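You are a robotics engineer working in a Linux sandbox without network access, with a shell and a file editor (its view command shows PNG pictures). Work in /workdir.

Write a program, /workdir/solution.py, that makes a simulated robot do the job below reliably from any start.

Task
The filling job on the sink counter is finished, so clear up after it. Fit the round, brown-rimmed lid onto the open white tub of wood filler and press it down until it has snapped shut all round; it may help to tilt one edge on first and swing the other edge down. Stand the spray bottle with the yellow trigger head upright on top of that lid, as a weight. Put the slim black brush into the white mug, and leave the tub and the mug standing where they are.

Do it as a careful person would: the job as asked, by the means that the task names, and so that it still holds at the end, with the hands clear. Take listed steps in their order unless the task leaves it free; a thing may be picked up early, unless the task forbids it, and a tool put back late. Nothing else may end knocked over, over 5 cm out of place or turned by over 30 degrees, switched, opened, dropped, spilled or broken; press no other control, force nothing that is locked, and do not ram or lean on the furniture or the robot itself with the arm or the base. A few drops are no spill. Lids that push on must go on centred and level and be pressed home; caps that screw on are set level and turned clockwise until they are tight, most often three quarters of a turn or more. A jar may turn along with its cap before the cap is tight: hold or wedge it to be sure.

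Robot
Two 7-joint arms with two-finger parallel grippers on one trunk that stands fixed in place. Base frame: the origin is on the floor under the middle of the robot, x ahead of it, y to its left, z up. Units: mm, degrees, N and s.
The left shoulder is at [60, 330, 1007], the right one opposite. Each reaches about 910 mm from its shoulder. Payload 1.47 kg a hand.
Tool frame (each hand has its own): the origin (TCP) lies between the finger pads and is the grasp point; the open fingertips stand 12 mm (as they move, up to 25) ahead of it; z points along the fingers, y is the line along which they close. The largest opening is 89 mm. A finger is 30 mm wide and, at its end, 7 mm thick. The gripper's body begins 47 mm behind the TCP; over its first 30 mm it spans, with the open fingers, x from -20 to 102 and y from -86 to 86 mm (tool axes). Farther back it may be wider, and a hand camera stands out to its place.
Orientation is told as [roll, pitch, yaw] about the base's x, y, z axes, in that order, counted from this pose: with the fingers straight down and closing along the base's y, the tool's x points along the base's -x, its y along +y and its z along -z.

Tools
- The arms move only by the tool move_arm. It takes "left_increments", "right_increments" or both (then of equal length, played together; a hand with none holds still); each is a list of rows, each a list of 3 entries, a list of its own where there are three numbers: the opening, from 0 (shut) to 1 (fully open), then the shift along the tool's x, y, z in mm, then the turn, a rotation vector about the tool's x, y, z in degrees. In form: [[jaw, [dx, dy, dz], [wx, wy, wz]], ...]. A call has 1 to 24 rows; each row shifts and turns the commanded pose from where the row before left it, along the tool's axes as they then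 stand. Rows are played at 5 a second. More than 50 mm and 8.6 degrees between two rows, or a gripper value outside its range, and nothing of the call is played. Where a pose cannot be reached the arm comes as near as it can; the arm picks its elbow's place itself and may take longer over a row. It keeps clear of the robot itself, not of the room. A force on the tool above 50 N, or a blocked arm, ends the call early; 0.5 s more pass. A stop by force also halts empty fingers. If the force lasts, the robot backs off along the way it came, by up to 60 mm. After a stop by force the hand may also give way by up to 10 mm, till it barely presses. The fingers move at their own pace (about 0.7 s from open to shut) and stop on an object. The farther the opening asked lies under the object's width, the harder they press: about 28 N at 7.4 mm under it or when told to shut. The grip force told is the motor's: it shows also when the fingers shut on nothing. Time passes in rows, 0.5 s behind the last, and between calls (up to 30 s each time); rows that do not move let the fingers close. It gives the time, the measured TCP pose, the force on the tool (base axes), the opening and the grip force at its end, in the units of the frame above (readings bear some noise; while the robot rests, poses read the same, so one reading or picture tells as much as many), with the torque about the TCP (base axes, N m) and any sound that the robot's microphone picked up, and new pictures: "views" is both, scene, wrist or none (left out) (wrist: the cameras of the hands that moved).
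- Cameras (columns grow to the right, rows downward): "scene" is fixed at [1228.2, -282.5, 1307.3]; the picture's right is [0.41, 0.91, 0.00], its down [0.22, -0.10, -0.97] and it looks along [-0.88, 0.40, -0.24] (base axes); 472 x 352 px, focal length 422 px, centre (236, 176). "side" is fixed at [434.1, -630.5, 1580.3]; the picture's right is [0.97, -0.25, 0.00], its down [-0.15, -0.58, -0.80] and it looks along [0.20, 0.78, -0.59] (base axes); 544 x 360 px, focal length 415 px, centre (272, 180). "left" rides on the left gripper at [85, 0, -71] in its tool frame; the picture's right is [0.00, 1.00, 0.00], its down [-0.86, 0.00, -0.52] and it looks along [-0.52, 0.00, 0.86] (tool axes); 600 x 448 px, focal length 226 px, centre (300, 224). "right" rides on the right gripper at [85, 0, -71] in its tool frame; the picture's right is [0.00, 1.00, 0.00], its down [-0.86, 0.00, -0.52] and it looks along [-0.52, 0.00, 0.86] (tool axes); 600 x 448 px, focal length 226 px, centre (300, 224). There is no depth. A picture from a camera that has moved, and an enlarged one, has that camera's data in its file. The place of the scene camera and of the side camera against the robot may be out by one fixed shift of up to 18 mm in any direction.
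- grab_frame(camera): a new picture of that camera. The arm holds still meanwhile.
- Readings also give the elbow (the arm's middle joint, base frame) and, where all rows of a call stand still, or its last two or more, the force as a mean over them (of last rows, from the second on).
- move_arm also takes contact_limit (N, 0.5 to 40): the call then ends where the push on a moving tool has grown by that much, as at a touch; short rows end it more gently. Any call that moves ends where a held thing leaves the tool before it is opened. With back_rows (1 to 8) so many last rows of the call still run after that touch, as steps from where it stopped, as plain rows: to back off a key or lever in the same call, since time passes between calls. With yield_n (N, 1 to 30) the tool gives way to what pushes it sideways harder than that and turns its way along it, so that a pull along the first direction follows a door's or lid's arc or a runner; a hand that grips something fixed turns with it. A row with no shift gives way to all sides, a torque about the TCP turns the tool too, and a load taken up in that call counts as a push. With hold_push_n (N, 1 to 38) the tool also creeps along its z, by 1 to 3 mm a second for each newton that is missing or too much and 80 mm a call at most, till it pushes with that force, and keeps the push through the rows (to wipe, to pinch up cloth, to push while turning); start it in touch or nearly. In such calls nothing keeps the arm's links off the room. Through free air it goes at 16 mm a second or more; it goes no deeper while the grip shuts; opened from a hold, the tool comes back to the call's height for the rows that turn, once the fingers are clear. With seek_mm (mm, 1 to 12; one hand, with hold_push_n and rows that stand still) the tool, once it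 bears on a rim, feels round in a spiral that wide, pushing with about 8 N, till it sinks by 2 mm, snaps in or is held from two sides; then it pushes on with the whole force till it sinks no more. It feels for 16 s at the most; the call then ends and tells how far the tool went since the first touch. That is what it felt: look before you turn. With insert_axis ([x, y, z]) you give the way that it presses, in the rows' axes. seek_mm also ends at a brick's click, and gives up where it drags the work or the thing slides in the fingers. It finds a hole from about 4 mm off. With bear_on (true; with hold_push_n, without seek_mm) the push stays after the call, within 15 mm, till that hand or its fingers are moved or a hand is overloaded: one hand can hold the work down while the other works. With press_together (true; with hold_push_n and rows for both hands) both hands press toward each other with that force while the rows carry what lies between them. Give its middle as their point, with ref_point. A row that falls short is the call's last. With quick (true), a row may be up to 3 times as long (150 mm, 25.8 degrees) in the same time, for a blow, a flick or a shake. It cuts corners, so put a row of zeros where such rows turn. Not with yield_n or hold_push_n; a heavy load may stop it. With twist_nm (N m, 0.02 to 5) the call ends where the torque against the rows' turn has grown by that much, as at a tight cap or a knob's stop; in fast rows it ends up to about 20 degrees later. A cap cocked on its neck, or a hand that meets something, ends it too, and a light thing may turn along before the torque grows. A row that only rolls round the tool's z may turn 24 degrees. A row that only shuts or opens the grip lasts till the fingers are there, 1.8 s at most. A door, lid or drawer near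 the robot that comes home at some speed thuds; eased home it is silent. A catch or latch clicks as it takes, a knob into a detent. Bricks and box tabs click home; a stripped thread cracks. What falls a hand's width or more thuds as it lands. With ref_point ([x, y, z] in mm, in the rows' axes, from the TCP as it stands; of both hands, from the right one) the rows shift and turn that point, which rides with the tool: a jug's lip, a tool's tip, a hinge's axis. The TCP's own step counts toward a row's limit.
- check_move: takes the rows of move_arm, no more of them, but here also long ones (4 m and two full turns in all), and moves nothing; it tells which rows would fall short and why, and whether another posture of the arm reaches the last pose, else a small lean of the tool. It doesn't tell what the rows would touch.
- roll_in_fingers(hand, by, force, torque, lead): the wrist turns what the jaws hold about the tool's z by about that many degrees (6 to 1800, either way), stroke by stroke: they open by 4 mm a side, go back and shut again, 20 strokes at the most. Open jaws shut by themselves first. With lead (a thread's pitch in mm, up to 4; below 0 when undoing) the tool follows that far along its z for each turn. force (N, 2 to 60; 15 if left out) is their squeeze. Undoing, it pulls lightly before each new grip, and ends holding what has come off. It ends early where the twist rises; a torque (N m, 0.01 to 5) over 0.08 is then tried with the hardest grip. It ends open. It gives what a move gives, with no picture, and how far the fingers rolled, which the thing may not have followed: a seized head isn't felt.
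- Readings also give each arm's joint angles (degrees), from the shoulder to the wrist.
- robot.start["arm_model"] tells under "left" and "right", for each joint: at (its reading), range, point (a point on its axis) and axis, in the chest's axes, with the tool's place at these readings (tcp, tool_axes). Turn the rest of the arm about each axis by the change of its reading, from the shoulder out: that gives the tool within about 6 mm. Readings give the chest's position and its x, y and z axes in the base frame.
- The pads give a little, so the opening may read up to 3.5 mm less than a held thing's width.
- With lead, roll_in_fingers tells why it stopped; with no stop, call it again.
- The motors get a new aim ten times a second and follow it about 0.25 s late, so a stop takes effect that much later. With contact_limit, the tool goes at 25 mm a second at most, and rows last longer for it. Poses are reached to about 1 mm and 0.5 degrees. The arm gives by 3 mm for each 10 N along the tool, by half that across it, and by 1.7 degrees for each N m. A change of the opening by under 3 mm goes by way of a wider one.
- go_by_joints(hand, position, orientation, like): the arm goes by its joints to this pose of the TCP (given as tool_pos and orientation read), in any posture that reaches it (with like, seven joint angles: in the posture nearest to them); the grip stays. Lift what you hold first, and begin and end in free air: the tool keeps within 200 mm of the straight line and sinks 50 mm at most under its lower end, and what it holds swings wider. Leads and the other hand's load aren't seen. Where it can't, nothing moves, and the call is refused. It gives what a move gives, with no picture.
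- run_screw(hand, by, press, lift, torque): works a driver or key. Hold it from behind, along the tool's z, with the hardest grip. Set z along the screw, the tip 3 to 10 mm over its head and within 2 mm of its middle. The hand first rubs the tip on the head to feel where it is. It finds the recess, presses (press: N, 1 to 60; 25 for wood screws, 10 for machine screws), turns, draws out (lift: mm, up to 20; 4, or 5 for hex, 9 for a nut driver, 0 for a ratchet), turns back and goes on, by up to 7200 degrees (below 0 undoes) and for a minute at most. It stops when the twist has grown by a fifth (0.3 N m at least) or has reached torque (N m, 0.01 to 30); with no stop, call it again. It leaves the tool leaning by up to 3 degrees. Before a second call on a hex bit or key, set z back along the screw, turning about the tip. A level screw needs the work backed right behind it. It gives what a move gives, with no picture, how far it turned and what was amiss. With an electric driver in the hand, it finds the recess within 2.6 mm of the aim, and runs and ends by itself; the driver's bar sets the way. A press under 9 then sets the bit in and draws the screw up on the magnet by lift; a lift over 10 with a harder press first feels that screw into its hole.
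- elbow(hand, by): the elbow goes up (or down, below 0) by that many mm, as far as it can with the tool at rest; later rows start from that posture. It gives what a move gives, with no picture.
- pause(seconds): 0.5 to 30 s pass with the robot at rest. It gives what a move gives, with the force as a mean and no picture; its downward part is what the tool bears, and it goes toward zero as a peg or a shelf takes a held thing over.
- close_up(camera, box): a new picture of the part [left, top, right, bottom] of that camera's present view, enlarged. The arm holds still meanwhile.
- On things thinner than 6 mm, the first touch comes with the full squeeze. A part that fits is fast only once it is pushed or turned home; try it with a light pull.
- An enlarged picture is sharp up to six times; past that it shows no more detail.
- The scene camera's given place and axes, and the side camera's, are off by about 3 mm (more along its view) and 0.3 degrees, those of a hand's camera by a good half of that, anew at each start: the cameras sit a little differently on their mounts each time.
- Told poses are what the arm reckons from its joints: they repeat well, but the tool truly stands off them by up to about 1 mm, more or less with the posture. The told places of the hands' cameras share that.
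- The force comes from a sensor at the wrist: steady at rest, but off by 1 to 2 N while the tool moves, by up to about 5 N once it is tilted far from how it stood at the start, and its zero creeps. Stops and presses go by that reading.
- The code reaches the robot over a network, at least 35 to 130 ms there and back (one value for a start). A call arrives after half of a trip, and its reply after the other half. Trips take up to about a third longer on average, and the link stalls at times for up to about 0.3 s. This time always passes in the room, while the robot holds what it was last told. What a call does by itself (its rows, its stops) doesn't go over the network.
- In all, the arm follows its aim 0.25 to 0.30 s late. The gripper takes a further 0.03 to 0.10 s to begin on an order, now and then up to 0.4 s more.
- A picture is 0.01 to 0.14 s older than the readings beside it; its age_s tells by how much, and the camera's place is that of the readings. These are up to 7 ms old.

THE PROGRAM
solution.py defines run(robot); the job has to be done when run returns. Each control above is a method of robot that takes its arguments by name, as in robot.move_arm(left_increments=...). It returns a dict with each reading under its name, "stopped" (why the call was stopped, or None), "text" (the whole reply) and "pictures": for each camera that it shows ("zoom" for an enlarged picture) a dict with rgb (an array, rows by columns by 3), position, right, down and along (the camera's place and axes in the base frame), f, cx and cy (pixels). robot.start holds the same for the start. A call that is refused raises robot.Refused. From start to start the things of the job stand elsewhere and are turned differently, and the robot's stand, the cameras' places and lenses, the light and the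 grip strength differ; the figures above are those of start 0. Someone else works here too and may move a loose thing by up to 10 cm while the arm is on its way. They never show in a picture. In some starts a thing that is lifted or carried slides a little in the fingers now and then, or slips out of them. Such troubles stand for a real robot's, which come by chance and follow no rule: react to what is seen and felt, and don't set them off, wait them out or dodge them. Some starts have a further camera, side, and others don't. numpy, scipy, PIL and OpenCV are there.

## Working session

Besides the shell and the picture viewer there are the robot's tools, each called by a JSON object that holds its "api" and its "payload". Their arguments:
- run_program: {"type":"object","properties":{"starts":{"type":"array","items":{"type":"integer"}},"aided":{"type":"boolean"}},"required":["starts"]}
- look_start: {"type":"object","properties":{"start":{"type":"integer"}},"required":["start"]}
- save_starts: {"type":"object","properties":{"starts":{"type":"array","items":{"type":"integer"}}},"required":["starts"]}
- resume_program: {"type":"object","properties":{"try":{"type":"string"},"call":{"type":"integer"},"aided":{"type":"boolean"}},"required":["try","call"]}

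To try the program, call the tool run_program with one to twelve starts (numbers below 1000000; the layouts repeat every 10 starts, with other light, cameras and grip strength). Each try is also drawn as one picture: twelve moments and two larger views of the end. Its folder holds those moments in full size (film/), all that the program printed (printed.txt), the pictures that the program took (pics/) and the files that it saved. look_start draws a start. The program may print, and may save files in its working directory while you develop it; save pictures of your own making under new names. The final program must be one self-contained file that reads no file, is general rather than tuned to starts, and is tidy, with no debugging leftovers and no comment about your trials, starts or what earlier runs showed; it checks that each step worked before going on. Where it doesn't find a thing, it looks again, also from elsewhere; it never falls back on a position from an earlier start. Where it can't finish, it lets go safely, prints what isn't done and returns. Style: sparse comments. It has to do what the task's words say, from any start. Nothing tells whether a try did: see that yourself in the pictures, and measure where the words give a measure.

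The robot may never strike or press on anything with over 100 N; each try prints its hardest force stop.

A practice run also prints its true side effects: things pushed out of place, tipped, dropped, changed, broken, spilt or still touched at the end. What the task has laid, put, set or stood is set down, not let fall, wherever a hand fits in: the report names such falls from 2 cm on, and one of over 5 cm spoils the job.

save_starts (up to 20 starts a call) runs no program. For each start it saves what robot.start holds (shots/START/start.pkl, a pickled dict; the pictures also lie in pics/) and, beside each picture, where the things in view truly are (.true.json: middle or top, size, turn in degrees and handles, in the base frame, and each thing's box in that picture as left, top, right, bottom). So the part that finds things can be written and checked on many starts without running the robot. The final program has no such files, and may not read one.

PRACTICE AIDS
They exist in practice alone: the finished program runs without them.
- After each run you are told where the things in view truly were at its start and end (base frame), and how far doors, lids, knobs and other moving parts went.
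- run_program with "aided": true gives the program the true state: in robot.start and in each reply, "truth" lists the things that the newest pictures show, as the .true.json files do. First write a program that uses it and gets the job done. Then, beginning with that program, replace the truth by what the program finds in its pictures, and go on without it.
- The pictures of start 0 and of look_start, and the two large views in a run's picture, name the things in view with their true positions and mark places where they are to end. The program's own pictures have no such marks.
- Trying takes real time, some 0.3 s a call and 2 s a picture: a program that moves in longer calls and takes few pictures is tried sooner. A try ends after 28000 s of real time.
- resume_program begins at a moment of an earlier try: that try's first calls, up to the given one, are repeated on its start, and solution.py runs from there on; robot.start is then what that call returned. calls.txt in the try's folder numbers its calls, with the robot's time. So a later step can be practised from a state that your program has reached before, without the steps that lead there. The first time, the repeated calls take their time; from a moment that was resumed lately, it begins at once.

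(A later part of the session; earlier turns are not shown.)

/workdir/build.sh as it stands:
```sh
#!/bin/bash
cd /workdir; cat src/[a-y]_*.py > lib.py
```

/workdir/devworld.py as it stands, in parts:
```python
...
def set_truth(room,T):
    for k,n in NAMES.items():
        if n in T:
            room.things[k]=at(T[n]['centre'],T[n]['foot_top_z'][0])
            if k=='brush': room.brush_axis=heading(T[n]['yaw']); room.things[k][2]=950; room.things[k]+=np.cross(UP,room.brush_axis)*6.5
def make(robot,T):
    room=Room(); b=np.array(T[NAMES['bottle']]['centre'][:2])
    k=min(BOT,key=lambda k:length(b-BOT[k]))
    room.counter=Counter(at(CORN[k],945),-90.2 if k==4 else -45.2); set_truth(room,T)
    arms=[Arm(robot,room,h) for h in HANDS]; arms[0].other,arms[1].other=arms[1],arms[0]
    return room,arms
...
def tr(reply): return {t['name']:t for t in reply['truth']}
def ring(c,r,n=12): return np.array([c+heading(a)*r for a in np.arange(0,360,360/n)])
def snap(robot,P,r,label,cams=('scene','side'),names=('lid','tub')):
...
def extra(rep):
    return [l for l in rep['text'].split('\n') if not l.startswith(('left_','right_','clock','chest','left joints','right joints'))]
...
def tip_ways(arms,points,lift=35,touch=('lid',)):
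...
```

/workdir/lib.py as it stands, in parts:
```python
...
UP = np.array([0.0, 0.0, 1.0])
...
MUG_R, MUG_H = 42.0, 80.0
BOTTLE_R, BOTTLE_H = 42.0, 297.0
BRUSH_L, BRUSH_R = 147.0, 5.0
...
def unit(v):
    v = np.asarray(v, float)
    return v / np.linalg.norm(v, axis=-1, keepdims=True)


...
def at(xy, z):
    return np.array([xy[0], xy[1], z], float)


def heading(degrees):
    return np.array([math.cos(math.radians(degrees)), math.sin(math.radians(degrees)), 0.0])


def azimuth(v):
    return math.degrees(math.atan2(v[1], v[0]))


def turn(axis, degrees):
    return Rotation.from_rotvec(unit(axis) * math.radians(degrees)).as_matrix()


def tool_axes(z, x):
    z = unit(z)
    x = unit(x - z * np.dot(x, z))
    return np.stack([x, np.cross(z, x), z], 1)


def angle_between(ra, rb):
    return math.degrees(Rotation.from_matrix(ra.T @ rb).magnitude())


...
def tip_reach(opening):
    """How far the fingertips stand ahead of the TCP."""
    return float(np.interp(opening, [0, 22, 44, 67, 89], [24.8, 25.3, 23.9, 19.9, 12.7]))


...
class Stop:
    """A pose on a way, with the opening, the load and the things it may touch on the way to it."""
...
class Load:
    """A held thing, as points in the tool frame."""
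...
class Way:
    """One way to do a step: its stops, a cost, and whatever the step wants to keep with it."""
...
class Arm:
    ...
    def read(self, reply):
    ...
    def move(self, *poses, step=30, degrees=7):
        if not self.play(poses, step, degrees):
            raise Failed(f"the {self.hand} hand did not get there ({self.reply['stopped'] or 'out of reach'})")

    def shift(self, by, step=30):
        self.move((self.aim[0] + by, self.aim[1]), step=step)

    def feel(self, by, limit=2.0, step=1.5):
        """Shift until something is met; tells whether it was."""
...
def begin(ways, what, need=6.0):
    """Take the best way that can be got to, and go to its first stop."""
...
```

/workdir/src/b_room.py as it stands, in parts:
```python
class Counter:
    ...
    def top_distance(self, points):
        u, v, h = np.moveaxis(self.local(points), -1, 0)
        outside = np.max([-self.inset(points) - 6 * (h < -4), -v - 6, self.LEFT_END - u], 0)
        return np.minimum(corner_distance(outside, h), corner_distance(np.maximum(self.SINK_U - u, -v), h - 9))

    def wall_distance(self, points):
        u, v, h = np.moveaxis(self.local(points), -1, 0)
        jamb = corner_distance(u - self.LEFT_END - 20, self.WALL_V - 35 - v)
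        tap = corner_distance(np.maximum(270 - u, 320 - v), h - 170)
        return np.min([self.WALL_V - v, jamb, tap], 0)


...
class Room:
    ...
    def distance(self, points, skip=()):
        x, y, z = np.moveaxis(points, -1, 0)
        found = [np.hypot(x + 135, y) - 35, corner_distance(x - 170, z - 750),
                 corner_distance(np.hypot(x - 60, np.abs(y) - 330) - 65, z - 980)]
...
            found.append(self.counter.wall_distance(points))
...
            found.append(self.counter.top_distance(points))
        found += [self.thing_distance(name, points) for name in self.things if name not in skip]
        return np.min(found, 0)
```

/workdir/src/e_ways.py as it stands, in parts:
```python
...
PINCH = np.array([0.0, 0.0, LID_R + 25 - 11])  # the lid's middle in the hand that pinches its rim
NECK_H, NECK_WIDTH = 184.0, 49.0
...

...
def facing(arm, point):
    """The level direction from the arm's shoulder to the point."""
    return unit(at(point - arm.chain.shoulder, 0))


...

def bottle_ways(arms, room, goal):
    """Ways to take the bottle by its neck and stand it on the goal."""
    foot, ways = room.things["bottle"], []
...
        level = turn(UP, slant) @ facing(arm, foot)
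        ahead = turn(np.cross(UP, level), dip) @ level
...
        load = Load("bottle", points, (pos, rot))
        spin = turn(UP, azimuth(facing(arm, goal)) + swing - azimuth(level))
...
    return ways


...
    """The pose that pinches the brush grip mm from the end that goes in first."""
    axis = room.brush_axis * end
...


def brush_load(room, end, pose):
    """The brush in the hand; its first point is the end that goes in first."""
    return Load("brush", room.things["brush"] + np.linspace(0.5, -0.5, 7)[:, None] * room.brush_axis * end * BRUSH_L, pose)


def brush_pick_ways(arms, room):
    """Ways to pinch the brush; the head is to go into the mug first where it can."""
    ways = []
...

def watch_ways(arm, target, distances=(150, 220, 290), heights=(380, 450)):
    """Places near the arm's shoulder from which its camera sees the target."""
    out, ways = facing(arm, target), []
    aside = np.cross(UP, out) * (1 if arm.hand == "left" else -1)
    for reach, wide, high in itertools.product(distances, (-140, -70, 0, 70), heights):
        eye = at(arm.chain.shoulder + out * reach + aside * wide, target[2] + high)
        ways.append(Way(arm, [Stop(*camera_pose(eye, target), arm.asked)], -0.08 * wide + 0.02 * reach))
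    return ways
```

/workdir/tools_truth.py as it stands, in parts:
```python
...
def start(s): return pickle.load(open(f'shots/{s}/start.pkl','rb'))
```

View /workdir/pics/m.png

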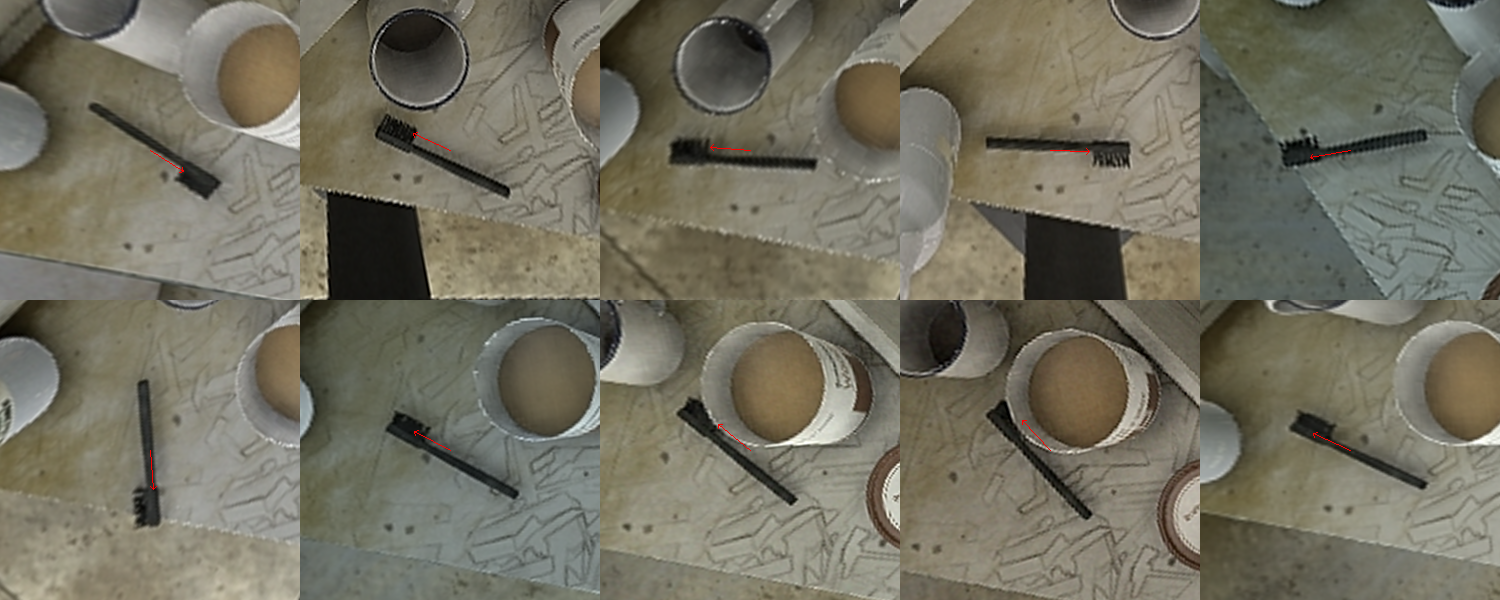

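```bash
cd /workdir && python3 - <<'EOF'
s=open('src/b_room.py').read()
s=s.replace('''        if self.counter:
            found.append(self.counter.wall_distance(points))
            if "counter" not in skip:
                found.append(self.counter.top_distance(points))
''','''        if self.counter and "wall" not in skip:
            found.append(self.counter.wall_distance(points))
        if self.counter and "counter" not in skip:
            found.append(self.counter.top_distance(points))
''')
open('src/b_room.py','w').write(s)
s=open('src/e_ways.py').read()
a=s.index('def bottle_ways'); b=s.index('def watch_ways')
s=s[:a]+'''def bottle_ways(arms, room, goal):
    """Ways to take the bottle by its neck and stand it on the goal."""
    foot, ways = room.things["bottle"], []
    points = np.vstack([ring(foot + UP * h, BOTTLE_R, 8) for h in (0, 75, 150, 260)])
    off_wall = -room.counter.axes[:, 1] * 15
    for arm, slant, dip, swing in itertools.product(arms, range(-60, 61, 15), (0, 15), range(-60, 61, 20)):
        level = turn(UP, slant) @ facing(arm, foot)
        ahead = turn(np.cross(UP, level), dip) @ level
        rot = tool_axes(ahead, UP)
        pos = foot + UP * NECK_H - ahead * 10
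        load = Load("bottle", points, (pos, rot))
        spin = turn(UP, azimuth(facing(arm, goal)) + swing - azimuth(level))
        end, high = goal + spin @ (pos - foot), goal[2] - foot[2] + 22
        stops = [Stop(pos - level * 85, rot, 76), Stop(pos, rot, 76, ["bottle"]),
                 Stop(pos + UP * 15 + off_wall, rot, 48, ["counter", "wall"], load),
                 Stop(pos + UP * high + off_wall, rot, 48, (), load),
                 Stop(end + UP * 22, spin @ rot, 48, (), load), Stop(end, spin @ rot, 48, ["lid", "tub"], load),
                 Stop(end - spin @ level * 85, spin @ rot, 76, ["bottle"])]
        ways.append(Way(arm, stops, 0.1 * dip + 0.06 * angle_between(spin, np.eye(3))))
    return ways


def brush_grip(room, end, grip, lean, roll, side):
    """The pose that pinches the brush grip mm from the end that goes in first."""
    axis = room.brush_axis * end
    rot = turn(axis, roll) @ turn(np.cross(UP, axis), -lean) @ tool_axes(-UP, axis * side)
    spot = at(room.things["brush"] + axis * (BRUSH_L / 2 - grip), room.counter.top + 1)
    corner = np.array([-15 * np.sign(lean) * side, 0, tip_reach(BRUSH_GAP)])
    return spot + UP * (BRUSH_GAP / 2 + 7) * abs(rot[2, 1]) - rot @ corner, rot


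def brush_load(room, end, pose):
    """The brush in the hand; its first point is the end that goes in first."""
    return Load("brush", room.things["brush"] + np.linspace(0.5, -0.5, 7)[:, None] * room.brush_axis * end * BRUSH_L, pose)


def brush_pick_ways(arms, room):
    """Ways to pinch the brush; the head is to go into the mug first where it can."""
    ways = []
    grips = ((1, 130, 0), (1, 112, 4), (-1, 102, 15))
    for arm, (end, grip, cost), lean, roll, side in itertools.product(arms, grips, range(0, 61, 15), (-6, 0, 6), (1, -1)):
        pos, rot = brush_grip(room, end, grip, lean, roll, side)
        load = brush_load(room, end, (pos, rot))
        back = unit(UP - rot[:, 2])
        stops = [Stop(pos + back * 55, rot, BRUSH_GAP), Stop(pos, rot, BRUSH_GAP, ["brush", "counter"]),
                 Stop(pos + back * 25, rot, 10, ["counter"], load), Stop(pos + back * 70, rot, 10, (), load)]
        cost += 0.15 * abs(lean - 15) + 2 * abs(roll)
        ways.append(Way(arm, stops, cost, grip=(end, grip, lean, roll, side), load=load))
    return ways


def brush_drop_ways(arm, mug, load):
    """Ways to lower the held brush aslant until its end is on the mug's floor."""
    tip, axis, ways = load.points[0], unit(load.points[0] - load.points[-1]), []
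    for bearing, roll in itertools.product(range(0, 360, 30), range(0, 360, 45)):
        level = heading(bearing)
        slanted = turn(np.cross(UP, level), 66) @ level
        rot = tool_axes(slanted, turn(slanted, roll) @ -level) @ tool_axes(axis, UP).T
        if rot[2, 2] > 0.1 or rot[:, 2] @ facing(arm, mug) < -0.3:
            continue
        pos = mug + level * 15 + UP * 7 - rot @ tip
        stops = [Stop(pos + UP * (MUG_H + 25), rot, 10, (), load), Stop(pos, rot, 10, ["mug", "counter"], load),
                 Stop(pos - rot[:, 2] * 45 + UP * 15, rot, 30, ["mug", "brush"])]
        ways.append(Way(arm, stops, 0.04 * min(roll, 360 - roll)))
    return ways


'''+s[b:]
s=s.replace('NECK_H, NECK_WIDTH = 184.0, 49.0','NECK_H, NECK_WIDTH = 184.0, 49.0\nBRUSH_GAP = 26.0')
open('src/e_ways.py','w').write(s)
s=open('devworld.py').read()
s=s.replace("room.things[k][2]+=5","room.things[k][2]=950; room.things[k]+=np.cross(UP,room.brush_axis)*6.5")
open('devworld.py','w').write(s)
EOF
./build.sh; python3 t_ways.py 2>&1 | cut -c1-190
```

```text
0
   bottle 55 / 252 right worth 55 merit 20 cost 0 z [0.3 0.9 0. ] x [0. 0. 1.] endz [0.2 1.  0. ] q [  18.   21.   12.   96.  113.   47. -128.] 6.2s
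   brush 24 / 180 left worth 43 merit 7 cost 29 z [ 0.3  0.4 -0.9] x [0.4 0.8 0.5] endz [ 0.3  0.4 -0.9] q [-101.  -45.  115.   74.   11.   73.   82.] 2.2s
       (-1, 102, 30, -6, 1) 43   drop 10 / 60 left worth 67 merit 31 cost 2 z [ 0.6 -0.4 -0.7] x [-0.4  0.7 -0.6] endz [ 0.6 -0.4 -0.7] q [ 39.  29. -22.  69.  24.  40. 137.] 0.6s
       (-1, 102, 30, -6, 1) 43   drop 3 / 59 right worth 56 merit 19 cost 4 z [ 0.9 -0.2 -0.5] x [-0.5 -0.4 -0.8] endz [ 0.9 -0.2 -0.5] q [  63.   44.  -45.   61.  -24.   43. -143.] 0.6s
       (-1, 102, 30, -6, -1) 40   drop 13 / 60 left worth 67 merit 31 cost 2 z [ 0.7  0.  -0.7] x [0.6 0.4 0.6] endz [ 0.7  0.  -0.7] q [ 19.  30.  12.  64. -34.  49.  66.] 0.7s
       (-1, 102, 30, -6, -1) 38   drop 7 / 59 right worth 54 merit 19 cost 4 z [ 0.9  0.3 -0.5] x [0.3 0.6 0.8] endz [ 0.9  0.3 -0.5] q [ 64.  30. -43.  88.  13.   8. -19.] 0.6s
1
   bottle 49 / 252 right worth 56 merit 20 cost 0 z [0.3 1.  0. ] x [0. 0. 1.] endz [0.3 1.  0. ] q [  18.   12.   10.  108.  115.   51. -130.] 6.3s
   brush 47 / 180 right worth 74 merit 38 cost 0 z [ 0.1  0.2 -1. ] x [0.4 0.9 0.3] endz [ 0.1  0.2 -1. ] q [ 66.   6. -43. 105.  16.  60. -49.] 1.7s
       (1, 130, 15, 0, 1) 74   drop 12 / 51 right worth 75 merit 38 cost 0 z [ 0.8 -0.  -0.6] x [-0.6  0.  -0.8] endz [ 0.8 -0.  -0.6] q [  48.   29.  -25.   69.  -18.   41. -140.] 0.6s
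       (1, 130, 0, 0, 1) 72   drop NONE 36
       (1, 130, 0, 0, 1) 72   drop NONE 36
       (1, 112, 15, 0, 1) 70   drop 13 / 51 right worth 74 merit 37 cost 0 z [ 0.8 -0.  -0.6] x [-0.6  0.  -0.8] endz [ 0.8 -0.  -0.6] q [  38.   25.   -9.   73.  -32.   40. -132.] 0.6s
2
   bottle 45 / 252 right worth 55 merit 20 cost 0 z [0.3 1.  0. ] x [0. 0. 1.] endz [0.2 1.  0. ] q [  18.   12.   11.  108.  115.   51. -130.] 5.6s
   brush 49 / 180 left worth 63 merit 26 cost 2 z [ 0.  0. -1.] x [0.1 1.  0. ] endz [ 0.  0. -1.] q [ 17.  28.  25.  72. -12.  82. 128.] 2.1s
       (1, 130, 0, 0, 1) 63   drop NONE 36
       (1, 130, 0, 0, 1) 63   drop NONE 36
       (1, 130, 15, 0, 1) 62   drop 8 / 51 right worth 74 merit 38 cost 0 z [ 0.8 -0.  -0.6] x [-0.6  0.  -0.8] endz [ 0.8 -0.  -0.6] q [  58.   30.  -38.   70.   -9.   40. -144.] 0.6s
       (1, 130, 15, -6, 1) 62   drop 8 / 51 right worth 74 merit 38 cost 0 z [ 0.8 -0.  -0.6] x [-0.6  0.  -0.8] endz [ 0.8 -0.  -0.6] q [  37.   26.   -8.   69.  -31.   43. -133.] 0.4s
3
   bottle 42 / 252 right worth 46 merit 11 cost 0 z [0.3 1.  0. ] x [0. 0. 1.] endz [0.2 1.  0. ] q [  17.    6.   11.  116.  116.   54. -131.] 5.5s
   brush 38 / 180 left worth 75 merit 38 cost 0 z [-0.  -0.3 -1. ] x [ 0.   1.  -0.3] endz [-0.  -0.3 -1. ] q [  5.  11.  16.  96.  12.  69. 105.] 1.3s
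       (1, 130, 15, 0, -1) 75   drop 15 / 50 left worth 73 merit 38 cost 0 z [ 0.7 -0.4 -0.6] x [ 0.5 -0.3  0.8] endz [ 0.7 -0.4 -0.6] q [  3.  37.  40.  63. -34.  38.  14.] 0.3s
       (1, 130, 0, 0, -1) 72   drop 11 / 36 left worth 73 merit 38 cost 0 z [ 0.9 -0.  -0.4] x [0.4 0.  0.9] endz [ 0.9 -0.  -0.4] q [-109.  -48.  114.   70.   14.   24.   31.] 0.3s
       (1, 130, 15, 0, 1) 72   drop 11 / 50 left worth 73 merit 38 cost 0 z [ 0.7 -0.4 -0.6] x [-0.5  0.3 -0.8] endz [ 0.7 -0.4 -0.6] q [-117.  -49.  109.   60.   68.   50.  151.] 0.3s
       (1, 112, 15, 0, -1) 71   drop 12 / 50 left worth 73 merit 38 cost 0 z [ 0.8 -0.  -0.6] x [0.6 0.  0.8] endz [ 0.8 -0.  -0.6] q [ 43.  35. -16.  59. -23.  45.  44.] 0.3s
4
   lid0 2 / 108 right worth 17 merit 1 cost 5 z [-0. -1.  0.] x [ 1. -0.  0.] endz [-0.  -1.  -0.2] q [ 80.  -3. -22. 158. -34. 112.  77.] 1.7s
   lid80 14 / 108 right worth 45 merit 20 cost 3 z [ 0.3 -1.   0. ] x [ 1.   0.3 -0. ] endz [ 0.3 -0.9 -0.2] q [ 47.  -3.  23. 158. -39. 109.  74.] 2.3s
   lid160 20 / 108 right worth 57 merit 25 cost 4 z [ 0.4 -0.9  0. ] x [ 0.9  0.4 -0. ] endz [ 0.  -1.  -0.2] q [ 98.   1. -28. 154. -49. 107.  71.] 2.8s
   bottle 48 / 252 right worth 56 merit 20 cost 1 z [ 0.7 -0.7  0. ] x [0. 0. 1.] endz [ 0.8 -0.6  0. ] q [-29. -18.  59. 133. -87.  67. 125.] 5.3s
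   brush 34 / 180 right worth 64 merit 31 cost 6 z [ 0.  0. -1.] x [-0.2  1.   0. ] endz [ 0.  0. -1.] q [ -10.  -17.   -2.  125.   -1.   72. -113.] 1.5s
       (1, 112, 0, 0, 1) 64   drop NONE 35
       (1, 130, 0, 0, 1) 64   drop NONE 35
       (-1, 102, 15, 0, 1) 60   drop 8 / 52 right worth 64 merit 30 cost 0 z [ 0.4 -0.7 -0.6] x [-0.3  0.5 -0.8] endz [ 0.4 -0.7 -0.6] q [ -5.  15.   6.  80. 130. -64.  75.] 0.5s
       (-1, 102, 0, 0, 1) 57   drop NONE 35
5
   bottle 47 / 252 right worth 55 merit 20 cost 0 z [0.3 1.  0. ] x [0. 0. 1.] endz [0.2 1.  0. ] q [  18.   12.    9.  108.  115.   51. -130.] 4.7s
   brush 34 / 180 left worth 68 merit 35 cost 2 z [ 0.  0. -1.] x [-1.  -0.1  0. ] endz [ 0.  0. -1.] q [  -2.   37.   48.   67.  -26.   87. -134.] 1.6s
       (1, 130, 0, 0, 1) 68   drop NONE 36
       (1, 112, 0, 0, 1) 64   drop NONE 36
       (1, 112, 0, 0, -1) 63   drop 6 / 36 left worth 72 merit 38 cost 0 z [ 0.8 -0.5 -0.4] x [ 0.4 -0.2  0.9] endz [ 0.8 -0.5 -0.4] q [17. 32. 12. 77. -3.  6. -3.] 0.2s
       (1, 112, 0, 0, 1) 60   drop NONE 35
6
   bottle 53 / 252 right worth 55 merit 20 cost 1 z [0.9 0.4 0. ] x [0. 0. 1.] endz [1.  0.3 0. ] q [-67. -60.  90. 123.  -2. -35.  62.] 5.1s
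   brush 49 / 180 left worth 59 merit 22 cost 15 z [-0.1 -0.2 -1. ] x [ 0.5  0.9 -0.3] endz [-0.1 -0.2 -1. ] q [16. 31. 13. 67.  8. 83. 89.] 1.9s
       (-1, 102, 15, 0, -1) 59   drop 4 / 51 left worth 65 merit 30 cost 0 z [ 0.7 -0.4 -0.6] x [ 0.5 -0.3  0.8] endz [ 0.7 -0.4 -0.6] q [18. 35. 14. 63. -8. 32.  0.] 0.4s
       (-1, 102, 0, 0, -1) 57   drop 4 / 36 left worth 65 merit 30 cost 0 z [ 0.8 -0.5 -0.4] x [ 0.4 -0.2  0.9] endz [ 0.8 -0.5 -0.4] q [  8.  35.  24.  75. -30.   7.  17.] 0.3s
       (-1, 102, 0, 0, 1) 57   drop NONE 35
       (-1, 102, 15, 0, 1) 56   drop 4 / 51 left worth 66 merit 30 cost 0 z [ 0.7 -0.4 -0.6] x [-0.5  0.3 -0.8] endz [ 0.7 -0.4 -0.6] q [-119.  -53.  107.   58.   75.   51.  148.] 0.5s
7
   bottle 45 / 252 left worth 55 merit 20 cost 1 z [1.  0.3 0. ] x [0. 0. 1.] endz [1.  0.1 0. ] q [-69. -72.  81. 137.  17. -12.  54.] 5.7s
   brush 6 / 180 right worth 49 merit 14 cost 7 z [ 0.5  0.7 -0.5] x [0.3 0.4 0.9] endz [ 0.5  0.7 -0.5] q [104. -40. -83. 138.   9.  -2. -56.] 1.8s
       (1, 130, 60, 0, 1) 49   drop 7 / 68 right worth 69 merit 32 cost 5 z [ 0.8  0.  -0.6] x [-0.6  0.4 -0.7] endz [ 0.8  0.  -0.6] q [  61.   29.  -42.   71.   -4.   40. -127.] 0.6s
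       (1, 112, 60, 0, 1) 39   drop 7 / 68 right worth 69 merit 32 cost 5 z [ 0.8  0.  -0.6] x [-0.6  0.4 -0.7] endz [ 0.8  0.  -0.6] q [  33.   26.   -0.   70.  -34.   43. -111.] 0.6s
       (1, 130, 60, -6, 1) 38   drop 7 / 68 right worth 69 merit 32 cost 5 z [ 0.8  0.  -0.6] x [-0.6  0.4 -0.7] endz [ 0.8  0.  -0.6] q [  47.   25.  -20.   71.  -21.   42. -118.] 0.6s
       (1, 130, 60, 6, 1) 37   drop 7 / 68 right worth 69 merit 32 cost 5 z [ 0.8  0.  -0.6] x [-0.6  0.4 -0.7] endz [ 0.8  0.  -0.6] q [  60.   28.  -39.   72.   -7.   40. -125.] 0.7s
8
   bottle 52 / 252 left worth 55 merit 19 cost 2 z [0.9 0.4 0. ] x [0. 0. 1.] endz [ 1. -0.  0.] q [-36. -46.  72. 133. -67.  40. 119.] 4.4s
   brush 30 / 180 right worth 53 merit 18 cost 4 z [ 0.5  0.5 -0.7] x [0.5 0.5 0.7] endz [ 0.5  0.5 -0.7] q [ 34. -25. -14. 148.  38.  18. -56.] 2.2s
       (1, 130, 45, 0, 1) 53   drop 12 / 62 right worth 71 merit 34 cost 4 z [ 0.8  0.1 -0.6] x [-0.5 -0.6 -0.6] endz [ 0.8  0.1 -0.6] q [ 150.  -52.  -75.   90.  -95.   77. -151.] 0.7s
       (1, 130, 30, 0, -1) 50   drop 13 / 61 right worth 71 merit 38 cost 0 z [ 0.6 -0.  -0.8] x [ 0.8 -0.   0.6] endz [ 0.6 -0.  -0.8] q [ 39.  27. -17.  59.  -9.  62.  28.] 0.7s
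       (1, 130, 60, 0, 1) 50   drop 8 / 68 right worth 70 merit 34 cost 4 z [ 0.6 -0.3 -0.8] x [-0.3  0.9 -0.5] endz [ 0.6 -0.3 -0.8] q [ 55.  24. -27.  64. -21.  74. -79.] 0.7s
       (1, 130, 30, 0, 1) 49   drop 13 / 61 right worth 72 merit 36 cost 2 z [ 0.6 -0.4 -0.7] x [-0.4  0.7 -0.6] endz [ 0.6 -0.4 -0.7] q [ 65.  31. -48.  65. -16.  67. -96.] 0.6s
9
   bottle 47 / 252 right worth 55 merit 20 cost 1 z [0.9 0.5 0. ] x [0. 0. 1.] endz [0.8 0.6 0. ] q [-62. -39. 106. 128.  23. -41.  21.] 4.8s
   brush 56 / 180 right worth 70 merit 33 cost 4 z [ 0.1  0.2 -1. ] x [-0.4 -0.9 -0.3] endz [ 0.1  0.2 -1. ] q [-87. -35.  98.  95.  48.  74. 118.] 2.0s
       (1, 112, 15, 0, -1) 70   drop 9 / 51 right worth 73 merit 38 cost 0 z [ 0.8 -0.  -0.6] x [ 0.6 -0.   0.8] endz [ 0.8 -0.  -0.6] q [-105.  -47.  106.   71.   33.   42.   15.] 0.5s
       (1, 112, 15, 0, 1) 69   drop 9 / 51 left worth 73 merit 37 cost 0 z [ 0.7 -0.4 -0.6] x [-0.5  0.3 -0.8] endz [ 0.7 -0.4 -0.6] q [-107.  -44.  105.   76.   71.   47.  141.] 0.4s
       (1, 130, 0, 0, 1) 69   drop NONE 36
       (1, 112, 0, 0, -1) 68   drop 6 / 36 right worth 73 merit 38 cost 0 z [ 0.9 -0.  -0.4] x [ 0.4 -0.   0.9] endz [ 0.9 -0.  -0.4] q [-101.  -42.  111.   85.   12.   16.   30.] 0.2s
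```

```bash
cd /workdir && cat runs/010_start7/printed.txt; sed -n 28,60p runs/010_start7/calls.txt; cat arg.json; cat > solution.py <<'EOF'
import sys,pickle,json
sys.path.insert(0,'/workdir')
from devworld import *
def run(robot):
    S=pickle.load(open('/workdir/shots/7/start.pkl','rb'))
    robot.start['pictures']=S['pictures']
    for k in S: robot.start.setdefault(k,S[k])
    robot.start.update({k:v for k,v in robot.pause(seconds=.5).items() if k not in('pictures',)})
    T={t['name']:t for t in json.load(open('/workdir/shots/7/pics/000_scene.true.json'))['things']}
    room,arms=make(robot,T); C=room.counter; a,b=arms; a.asked=0
    tub=room.things['tub']; p,R=a.aim; g=unit(at(R[:,2],0)); spot=p+g*(25+48)-UP*5.2
    hinge=spot+g*55+UP*5; rim=tub+UP*89+g*55+np.cross(UP,g)*6
    def pose(deg,over,high):
        t=turn(np.cross(UP,g),deg); return rim+g*over+UP*high+t@(p-hinge),t@R
    a.move(pose(20,8,22),step=10,degrees=4); a.move(pose(20,8,-1),step=3); print(a.force,a.reply['right_moment'])
    for o in (1.5,-1,-4):
        a.move(pose(20,o,0),step=1.5); print(o,a.force,a.reply['right_moment']); snap(robot,tub+UP*100,100,'pulled',('side',))
    a.move(pose(10,-4,0.5),degrees=1.5); print(a.force,a.reply['right_moment'])
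    snap(robot,tub+UP*100,100,'swung',('side',))
    a.shift(UP*2); a.grip(17)
    a.shift(-a.aim[1][:,2]*25,step=3); print(extra(a.reply)); T=snap(robot,tub+UP*100,100,'released',('side',))
    a.shift(-g*20+UP*50); set_truth(room,T); tub=room.things['tub']
    w=begin(tip_ways([a],[tub+UP*94],touch=('lid','tub')),'press')
    a.shift(-UP*25); a.feel(-UP*15); print('touch',a.pos-w.off-tub)
    r=a.read(robot.move_arm(right_increments=[[0,[0,0,0],[0,0,0]]]*4,hold_push_n=25,seek_mm=10,insert_axis=(a.rot.T@-UP).tolist())); print(r['text']); a.aim=(a.pos,a.rot)
    print('after',a.pos-w.off-tub)
    a.shift(UP*70); snap(robot,tub+UP*100,100,'pressed',('side',))
EOF
```

```text
['stopped', 'text', 'clock', 'chest position', 'chest axes', 'taken', 'truth', 'pictures', 'arm_model']
[-0.2  2.3 -2.3] [-0.28, -0.28, -0.27]
[ 1.3  0.8 -2.7] [-0.43, -0.5, -0.35]
[0.1 2.2 0.1] [-0.42, -0.46, -0.33]
swung [('lid', [718.0, -137.0, 1045.0], 10, [1027.0, 1063.0]), ('tub', [713.0, -141.0, 990.0], 0, [945.0, 1034.0])]
[]
released [('lid', [718.0, -138.0, 1037.0], 6, [1026.0, 1049.0]), ('tub', [713.0, -141.0, 990.0], 0, [945.0, 1034.0])]
[0, 0, 0] 98.0 [ 0.2  0.2 96.5] [-1.8 -2.4 25.4] []
[35, 0, 0] 95.2 [35.2 -0.7 94. ] [-1.2 -1.3 25.5] []
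[0, 35, 0] 96.1 [ 0.4 35.8 94.5] [-1.1 -0.5 24.9] []
[-35, 0, 0] 97.8 [-33.5   0.7  96.6] [-5.7 -3.4 29. ] []
[0, -35, 0] 97.9 [  1.6 -34.9  96.7] [-3.3 -1.9 27.1] []
pressed [('lid', [719.0, -135.0, 1037.0], 6, [1026.0, 1049.0]), ('tub', [713.0, -141.0, 990.0], 0, [945.0, 1034.0])]
28 36.9 s move_arm
29 37.0 s close_up
30 37.0 s close_up
31 37.1 s grab_frame
32 38.1 s pause
33 39.7 s move_arm
34 41.9 s move_arm
35 43.5 s move_arm
36 45.5 s move_arm
37 45.5 s close_up
38 46.3 s move_arm
39 47.3 s move_arm
40 49.7 s move_arm
41 49.8 s close_up
42 50.8 s move_arm
43 52.1 s move_arm
44 53.0 s go_by_joints
45 54.4 s go_by_joints
46 56.0 s go_by_joints
47 57.0 s go_by_joints
48 57.8 s move_arm
49 58.6 s move_arm
50 60.2 s move_arm
51 62.8 s move_arm
52 63.8 s move_arm
53 64.8 s move_arm
54 66.7 s move_arm
55 69.3 s move_arm
56 70.2 s move_arm
57 71.4 s move_arm
58 73.2 s move_arm
59 75.8 s move_arm
60 77.0 s move_arm
[6,0]
```

{"api": "resume_program", "payload": {"try": "009_start7", "call": 31, "aided": true}}

```text
start 7: the program ran to its end; ended at 80 s after 25 calls; force stops 0; side effects: none; picture: runs/011_start7/film.png
truly, at the start (base frame, mm): wood filler tub middle [714.0, -143.0, 990.0], turned 45.0 degrees; spray bottle of green cleaner middle [695.0, 175.0, 1064.0], turned -45.0 degrees; lid middle [613.0, -245.0, 950.0], turned -45.0 degrees; black detail brush middle [658.0, -60.0, 949.0], turned 51.0 degrees; enamel mug middle [774.0, 27.0, 985.0], turned -42.0 degrees; spray trigger middle [675.0, 195.0, 1196.0], turned to -0.0 degrees (shut 0.0, open 18.0); spray head middle [690.0, 180.0, 1100.0], turned -45.0 degrees
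truly, at the end (base frame, mm): wood filler tub middle [706.0, -135.0, 990.0], turned 43.0 degrees; spray bottle of green cleaner middle [695.0, 175.0, 1064.0], turned -45.0 degrees; lid middle [711.0, -134.0, 1037.0], turned -45.0 degrees; black detail brush middle [658.0, -60.0, 949.0], turned 51.0 degrees; enamel mug middle [774.0, 27.0, 985.0], turned -42.0 degrees; spray head middle [690.0, 180.0, 1100.0], turned -45.0 degrees; spray trigger middle [675.0, 195.0, 1196.0], turned to -0.0 degrees (shut 0.0, open 18.0); swing spout middle [1024.0, -288.0, 1069.0], turned to 0.0 degrees (shut -35.0, open 70.0); hot tap middle [1061.0, -213.0, 999.0], turned to 0.0 degrees (shut 0.0, open 85.0)
truly, parts that move: spray trigger turns from 0 (shut) to 18 (open) degrees: -0 at the start, -0 to -0 on the way, -0 at the end; swing spout turns from -35 (shut) to 70 (open) degrees: 0 at the start, 0 to 0 on the way, 0 at the end; hot tap turns from 0 (shut) to 85 (open) degrees: 0 at the start, 0 to 0 on the way, 0 at the end
[-0.4  2.3 -2.1] [-0.26, -0.27, -0.26]
1.5 [ 1.5  0.7 -2.6] [-0.4, -0.44, -0.33]
pulled [('lid', [721.0, -140.0, 1052.0], 21, [1021.0, 1083.0]), ('tub', [713.0, -142.0, 990.0], 0, [945.0, 1034.0])]
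-1 [ 0.9  0.9 -2.6] [-0.38, -0.44, -0.29]
pulled [('lid', [718.0, -139.0, 1052.0], 20, [1022.0, 1083.0]), ('tub', [711.0, -140.0, 990.0], 0, [945.0, 1034.0])]
-4 [ 0.8  1.2 -2.1] [-0.35, -0.32, -0.33]
pulled [('lid', [716.0, -137.0, 1052.0], 21, [1021.0, 1083.0]), ('tub', [709.0, -138.0, 990.0], 0, [945.0, 1034.0])]
[-0.3  2.  -0.5] [-0.44, -0.54, -0.36]
swung [('lid', [714.0, -136.0, 1045.0], 10, [1027.0, 1063.0]), ('tub', [709.0, -138.0, 990.0], 0, [945.0, 1034.0])]
[]
released [('lid', [713.0, -137.0, 1037.0], 5, [1026.0, 1048.0]), ('tub', [709.0, -138.0, 990.0], 0, [945.0, 1034.0])]
touch [ 0.5 -0.8 97.2]
clock: 79.0
left_tool_pos: [279.9, 330.1, 1300.0]
left_orientation: [0.0, -0.2, 30.0]
left_ft_force: [0.2, -0.1, 0.4]
left_mean force: [0.02, -0.03, 0.19]
left_moment: [0.01, 0.04, 0.01]
left_opening: 88.7
left_grasp_force: 0.1
left_joint angles: [24.6, -29.9, -11.0, 84.2, -6.8, 125.0, -138.9]
left_elbow: [-27.9, 381.1, 1287.1]
right_tool_pos: [705.1, -136.3, 1069.2]
right_orientation: [7.9, -12.9, -14.2]
right_ft_force: [-2.2, 3.2, 7.6]
right_mean force: [-0.76, 1.64, 7.55]
right_moment: [-0.04, 0.15, -0.03]
right_opening: 0.0
right_grasp_force: 23.0
right_joint angles: [-15.6, 39.4, 55.9, 63.8, -35.6, 76.6, -133.9]
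right_elbow: [272.9, -343.9, 1215.2]
right joints allow a turn about the tool's z of: [320.0, -40.0]
the right tool went since the first touch: [1.9, 4.3, -0.5]
chest position: [-0.2, 0.1, 1007.1]
chest axes: [[1.0, 0.0, 0.0002], [0.0, 1.0, -0.0001], [-0.0002, 0.0001, 1.0]]
after [ 2.3  3.5 96. ]
pressed [('lid', [711.0, -134.0, 1037.0], 5, [1026.0, 1048.0]), ('tub', [706.0, -135.0, 990.0], 0, [945.0, 1034.0])]
```

```bash
cd /workdir && cat > solution.py <<'EOF'
import sys,pickle,json
sys.path.insert(0,'/workdir')
from devworld import *
def run(robot):
    S=pickle.load(open('/workdir/shots/7/start.pkl','rb'))
    robot.start['pictures']=S['pictures']
    for k in S: robot.start.setdefault(k,S[k])
    robot.start.update({k:v for k,v in robot.pause(seconds=.5).items() if k not in('pictures',)})
    T={t['name']:t for t in json.load(open('/workdir/shots/7/pics/000_scene.true.json'))['things']}
    room,arms=make(robot,T); C=room.counter; a,b=arms; a.asked=0
    tub=room.things['tub']; p,R=a.aim; g=unit(at(R[:,2],0)); spot=p+g*(25+48)-UP*5.2; n=np.cross(UP,g)
    hinge=spot+g*55+UP*5; rim=tub+UP*89+g*55+n*6
    def pose(deg,over,high):
        t=turn(np.cross(UP,g),deg); return rim+g*over+UP*high+t@(p-hinge),t@R
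    def rel(label):
        T=tr(robot.close_up(camera='side',box=[200,100,400,300])); d=np.array(T['lid']['centre'])-T['wood filler tub']['centre']; m=np.array(T['wood filler tub']['centre'])-tub
        F=a.force-F0
        print(label,'lid-tub along %.1f lat %.1f z %.0f tilt %d | tub moved along %.1f lat %.1f | F along %.1f lat %.1f up %.1f'%(d@g,d@n,d[2],T['lid']['tilt'],m@g,m@n,F@g,F@n,F[2]),a.pos-a.aim[0]); return T
    a.move(pose(20,8,22),step=10,degrees=4); F0=a.force; a.move(pose(20,8,-1),step=3); rel('down')
    a.move(pose(20,1.5,0),step=1.5); rel('snug')
    a.move(pose(14,0,0),degrees=1.5); rel('14')
    a.move(pose(11,-1,0),degrees=1.5); rel('11')
    for o in (-4,-7,-10):
        a.move(pose(11,o,0),step=1.5); rel('pull %d'%o)
    a.shift(UP*2); a.grip(17); rel('open')
    a.shift(-a.aim[1][:,2]*25,step=3); T=rel('released')
EOF
```

```text
(no output)
```

{"api": "resume_program", "payload": {"try": "009_start7", "call": 31, "aided": true}}

```text
start 7: the program ran to its end; ended at 54 s after 21 calls; force stops 0; side effects: none; picture: runs/012_start7/film.png
truly, at the start (base frame, mm): wood filler tub middle [714.0, -143.0, 990.0], turned 45.0 degrees; spray bottle of green cleaner middle [695.0, 175.0, 1064.0], turned -45.0 degrees; lid middle [613.0, -245.0, 950.0], turned -45.0 degrees; black detail brush middle [658.0, -60.0, 949.0], turned 51.0 degrees; enamel mug middle [774.0, 27.0, 985.0], turned -42.0 degrees; spray trigger middle [675.0, 195.0, 1196.0], turned to -0.0 degrees (shut 0.0, open 18.0); spray head middle [690.0, 180.0, 1100.0], turned -45.0 degrees
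truly, at the end (base frame, mm): wood filler tub middle [705.0, -135.0, 990.0], turned 43.0 degrees; spray bottle of green cleaner middle [695.0, 175.0, 1064.0], turned -45.0 degrees; lid middle [708.0, -134.0, 1037.0], turned -44.0 degrees; black detail brush middle [658.0, -60.0, 949.0], turned 51.0 degrees; enamel mug middle [774.0, 27.0, 985.0], turned -42.0 degrees; spray head middle [690.0, 180.0, 1100.0], turned -45.0 degrees; spray trigger middle [675.0, 195.0, 1196.0], turned to -0.0 degrees (shut 0.0, open 18.0); swing spout middle [1024.0, -288.0, 1069.0], turned to 0.0 degrees (shut -35.0, open 70.0)
truly, parts that move: spray trigger turns from 0 (shut) to 18 (open) degrees: -0 at the start, -0 to -0 on the way, -0 at the end; swing spout turns from -35 (shut) to 70 (open) degrees: 0 at the start, 0 to 0 on the way, 0 at the end; hot tap turns from 0 (shut) to 85 (open) degrees: 0 at the start, 0 to 0 on the way, 0 at the end
down lid-tub along 10.4 lat 6.0 z 61 tilt 21 | tub moved along 0.0 lat 0.0 | F along 0.3 lat 0.5 up 0.8 [ 0.1  0.7 -0.6]
snug lid-tub along 6.4 lat 5.2 z 62 tilt 21 | tub moved along -1.3 lat 0.5 | F along 2.2 lat -0.2 up 0.8 [ 0.5 -0.4  0. ]
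14 lid-tub along 4.6 lat 4.4 z 58 tilt 14 | tub moved along -3.1 lat 1.9 | F along 1.2 lat 0.7 up 2.0 [0.3 0.1 0.5]
11 lid-tub along 2.8 lat 3.5 z 56 tilt 10 | tub moved along -3.1 lat 1.9 | F along 2.3 lat 0.4 up 2.3 [ 0.1 -0.1  0.1]
pull -4 lid-tub along 2.8 lat 3.5 z 55 tilt 10 | tub moved along -6.6 lat 2.4 | F along 1.8 lat -0.0 up 1.6 [-0.4  0.5 -0.1]
pull -7 lid-tub along 2.8 lat 3.5 z 56 tilt 10 | tub moved along -8.9 lat 2.5 | F along 1.9 lat -0.1 up 0.7 [-0.1 -0.1  0.3]
pull -10 lid-tub along 2.3 lat 2.2 z 55 tilt 10 | tub moved along -10.6 lat 3.9 | F along 2.2 lat 0.1 up 1.3 [ 0.8 -0.3  0.1]
open lid-tub along 3.2 lat 2.6 z 53 tilt 11 | tub moved along -11.5 lat 3.4 | F along -0.0 lat 0.5 up 0.4 [-0.1  0.9 -0.2]
released lid-tub along 2.3 lat 2.2 z 47 tilt 4 | tub moved along -11.5 lat 3.4 | F along -0.1 lat 0.9 up -0.1 [-0.5  0.4 -0.1]
```

```bash
cd /workdir && tail -3 runs/012_start7/calls.txt; cat > solution.py <<'EOF'
import sys,pickle,json
sys.path.insert(0,'/workdir')
from devworld import *
def run(robot):
    S=pickle.load(open('/workdir/shots/7/start.pkl','rb'))
    robot.start['pictures']=S['pictures']
    for k in S: robot.start.setdefault(k,S[k])
    robot.start.update({k:v for k,v in robot.pause(seconds=.5).items() if k not in('pictures',)})
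    T={t['name']:t for t in json.load(open('/workdir/shots/7/pics/000_scene.true.json'))['things']}
    room,arms=make(robot,T); C=room.counter; a,b=arms; a.asked=17
    def rel(label):
        T=tr(robot.close_up(camera='side',box=[200,100,400,300])); d=np.array(T['lid']['centre'])-T['wood filler tub']['centre']
        print(label,d,T['lid']['tilt'],T['wood filler tub']['centre'],a.force,a.pos-a.aim[0]); return T,d
    T,d=rel('start'); set_truth(room,T); tub=room.things['tub']
    a.shift(-a.aim[1][:,2]*20+UP*50)
    out=unit(at(d,0)); ways=[]
    for lean in (0,15,30):
      for side in (1,-1):
        for sg in (1,-1):
            R=turn(out,lean*sg)@tool_axes(-UP,out*side)
            def P(r,h): return tub+out*(r+15)+UP*h-R[:,2]*24.8
            ways.append(Way(a,[Stop(P(72,125),R,0),Stop(P(72,76),R,0),Stop(P(57,76),R,0,('lid','tub'))],lean*.2,P=[P(r,76) for r in (72,62,61,60,59,58,57)]))
    w=begin(ways,'nudge'); R=w.stops[0].pose[1]; print(R)
    for p in w.P: a.move((p,R),step=5); rel('r')
    a.move(w.stops[1].pose,w.stops[0].pose); rel('end')
    w=begin(tip_ways([a],[tub+UP*94],touch=('lid','tub')),'press')
    a.shift(-UP*25)
    for off in ([0,0,0],[45,0,0],[0,45,0],[-45,0,0],[0,-45,0]):
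        a.move((tub+UP*101+off+w.off,a.aim[1])); a.feel(-UP*15); h0=(a.pos-w.off-tub)[2]
        a.shift(-UP*20,step=2.5); print(off,round(h0,1),a.pos-w.off-tub,a.force,extra(a.reply)); a.shift(UP*32)
    a.shift(UP*40); rel('pressed')
EOF
```

```text
50 51.6 s close_up
51 54.0 s move_arm
52 54.0 s close_up
```

{"api": "resume_program", "payload": {"try": "012_start7", "call": 52, "aided": true}}

```text
start 7: the program crashed; ended at 56 s after 3 calls; force stops 0; side effects: none; picture: runs/013_start7/film.png
truly, at the start (base frame, mm): wood filler tub middle [714.0, -143.0, 990.0], turned 45.0 degrees; spray bottle of green cleaner middle [695.0, 175.0, 1064.0], turned -45.0 degrees; lid middle [613.0, -245.0, 950.0], turned -45.0 degrees; black detail brush middle [658.0, -60.0, 949.0], turned 51.0 degrees; enamel mug middle [774.0, 27.0, 985.0], turned -42.0 degrees; spray trigger middle [675.0, 195.0, 1196.0], turned to -0.0 degrees (shut 0.0, open 18.0); spray head middle [690.0, 180.0, 1100.0], turned -45.0 degrees
truly, at the end (base frame, mm): wood filler tub middle [705.0, -135.0, 990.0], turned 43.0 degrees; spray bottle of green cleaner middle [695.0, 175.0, 1064.0], turned -45.0 degrees; lid middle [708.0, -134.0, 1037.0], turned -44.0 degrees; black detail brush middle [658.0, -60.0, 949.0], turned 51.0 degrees; enamel mug middle [774.0, 27.0, 985.0], turned -42.0 degrees; spray head middle [690.0, 180.0, 1100.0], turned -45.0 degrees; spray trigger middle [675.0, 195.0, 1196.0], turned to -0.0 degrees (shut 0.0, open 18.0)
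truly, parts that move: spray trigger turns from 0 (shut) to 18 (open) degrees: -0 at the start, -0 to -0 on the way, -0 at the end; swing spout turns from -35 (shut) to 70 (open) degrees: 0 at the start, 0 to 0 on the way, 0 at the end; hot tap turns from 0 (shut) to 85 (open) degrees: 0 at the start, 0 to 0 on the way, 0 at the end
start [ 3.  1. 47.] 4 [705.0, -135.0, 990.0] [-0.4  2.5 -3. ] [0. 0. 0.]
Traceback (most recent call last):
  File "solution.py", line 23, in run
    w=begin(ways,'nudge'); R=w.stops[0].pose[1]; print(R)
  File "/workdir/lib.py", line 633, in begin
    raise Failed(f"no free way to {what}")
lib.Failed: no free way to nudge
```

```bash
cd /workdir && python3 - <<'EOF'
s=open('solution.py').read()
a=s.index("    for lean in (0,15,30):"); b=s.index("    w=begin(ways,'nudge')")
s=s[:a]+'''    for arm,lean,roll,side in itertools.product(arms[:1],(0,15,30,45),(-30,-15,0,15,30),(1,-1)):
            R=turn(out,roll)@turn(np.cross(UP,out),-lean)@tool_axes(-UP,out*side)
            def P(r,h): return tub+out*r+UP*h+R[:,0]*side*15-R[:,2]*15
            ways.append(Way(a,[Stop(P(74,135),R,0),Stop(P(74,90),R,0),Stop(P(57,90),R,0,('lid','tub'))],lean*.5+abs(roll)*.1,P=[P(r,90) for r in (74,63,61,60,59,58,57,56)]))
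'''+s[b:]
open('solution.py','w').write(s)
EOF
```

```text
(no output)
```

{"api": "resume_program", "payload": {"try": "012_start7", "call": 52, "aided": true}}

```text
start 7: the program ran to its end; ended at 118 s after 55 calls; force stops 0; side effects: none; picture: runs/014_start7/film.png
truly, at the start (base frame, mm): wood filler tub middle [714.0, -143.0, 990.0], turned 45.0 degrees; spray bottle of green cleaner middle [695.0, 175.0, 1064.0], turned -45.0 degrees; lid middle [613.0, -245.0, 950.0], turned -45.0 degrees; black detail brush middle [658.0, -60.0, 949.0], turned 51.0 degrees; enamel mug middle [774.0, 27.0, 985.0], turned -42.0 degrees; spray trigger middle [675.0, 195.0, 1196.0], turned to -0.0 degrees (shut 0.0, open 18.0); spray head middle [690.0, 180.0, 1100.0], turned -45.0 degrees
truly, at the end (base frame, mm): wood filler tub middle [702.0, -136.0, 990.0], turned 43.0 degrees; spray bottle of green cleaner middle [695.0, 175.0, 1064.0], turned -45.0 degrees; lid middle [702.0, -136.0, 1033.0], turned -43.0 degrees; black detail brush middle [658.0, -60.0, 949.0], turned 51.0 degrees; enamel mug middle [774.0, 27.0, 985.0], turned -42.0 degrees; swing spout middle [1024.0, -288.0, 1069.0], turned to 0.0 degrees (shut -35.0, open 70.0); spray head middle [690.0, 180.0, 1100.0], turned -45.0 degrees; hot tap middle [1061.0, -213.0, 999.0], turned to 0.0 degrees (shut 0.0, open 85.0); spray trigger middle [675.0, 195.0, 1196.0], turned to -0.0 degrees (shut 0.0, open 18.0)
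truly, parts that move: spray trigger turns from 0 (shut) to 18 (open) degrees: -0 at the start, -0 to -0 on the way, -0 at the end; swing spout turns from -35 (shut) to 70 (open) degrees: 0 at the start, 0 to 0 on the way, 0 at the end; hot tap turns from 0 (shut) to 85 (open) degrees: 0 at the start, 0 to 0 on the way, 0 at the end; cold tap turns from 0 (shut) to 85 (open) degrees: 0 at the start, 0 to 0 on the way, 0 at the end
start [ 3.  1. 47.] 4 [705.0, -135.0, 990.0] [-0.4  2.5 -3. ] [0. 0. 0.]
[[ 0.8  0.3  0.5]
 [ 0.3 -0.9  0.2]
 [ 0.5 -0.  -0.9]]
r [ 3.  1. 47.] 4 [705.0, -135.0, 990.0] [ 0.   0.6 -0.7] [-0.2 -0.5  0.8]
r [ 2.  1. 47.] 3 [705.0, -135.0, 990.0] [ 0.   0.9 -0.5] [ 0.1  0.  -0.1]
r [ 0.  0. 44.] 0 [705.0, -135.0, 990.0] [ 0.7  1.1 -0.4] [-0.2  0.1  0.2]
r [ 0.  0. 44.] 0 [705.0, -135.0, 990.0] [ 2.   1.7 -0.5] [ 0.4 -0.2  0.5]
r [-1.  0. 44.] 0 [705.0, -135.0, 990.0] [ 1.8  1.8 -0.5] [0.5 0.5 0.7]
r [-1. -1. 44.] 0 [704.0, -135.0, 990.0] [ 2.9  1.6 -0.5] [0.6 0.  0.6]
r [-1.  0. 44.] 0 [703.0, -136.0, 990.0] [ 2.3  2.3 -0.3] [0.7 0.1 0.7]
r [ 0.  0. 44.] 0 [702.0, -136.0, 990.0] [2.1 1.6 0. ] [0.6 0.4 0.5]
end [-1.  0. 44.] 0 [702.0, -136.0, 990.0] [-0.2  0.6 -0.4] [-0.5 -0.3  0.1]
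[0, 0, 0] 93.5 [ 0.1  0.3 91.5] [-2.5 -1.4 20.4] ['heard: snap']
[45, 0, 0] 92.2 [44.1 -0.  91.3] [-2.1 -0.3 20.3] []
[0, 45, 0] 92.0 [-0.6 44.8 91.4] [-1.9 -1.5 21.1] []
[-45, 0, 0] 92.2 [-45.8   0.6  91.4] [-5.3 -3.2 23.6] []
[0, -45, 0] 92.0 [ -1.  -43.9  91.2] [-4.  -1.4 21. ] []
pressed [ 0.  0. 43.] 0 [702.0, -136.0, 990.0] [ 0.4  0.8 -1.1] [-0.9  0.6 -0.4]
```

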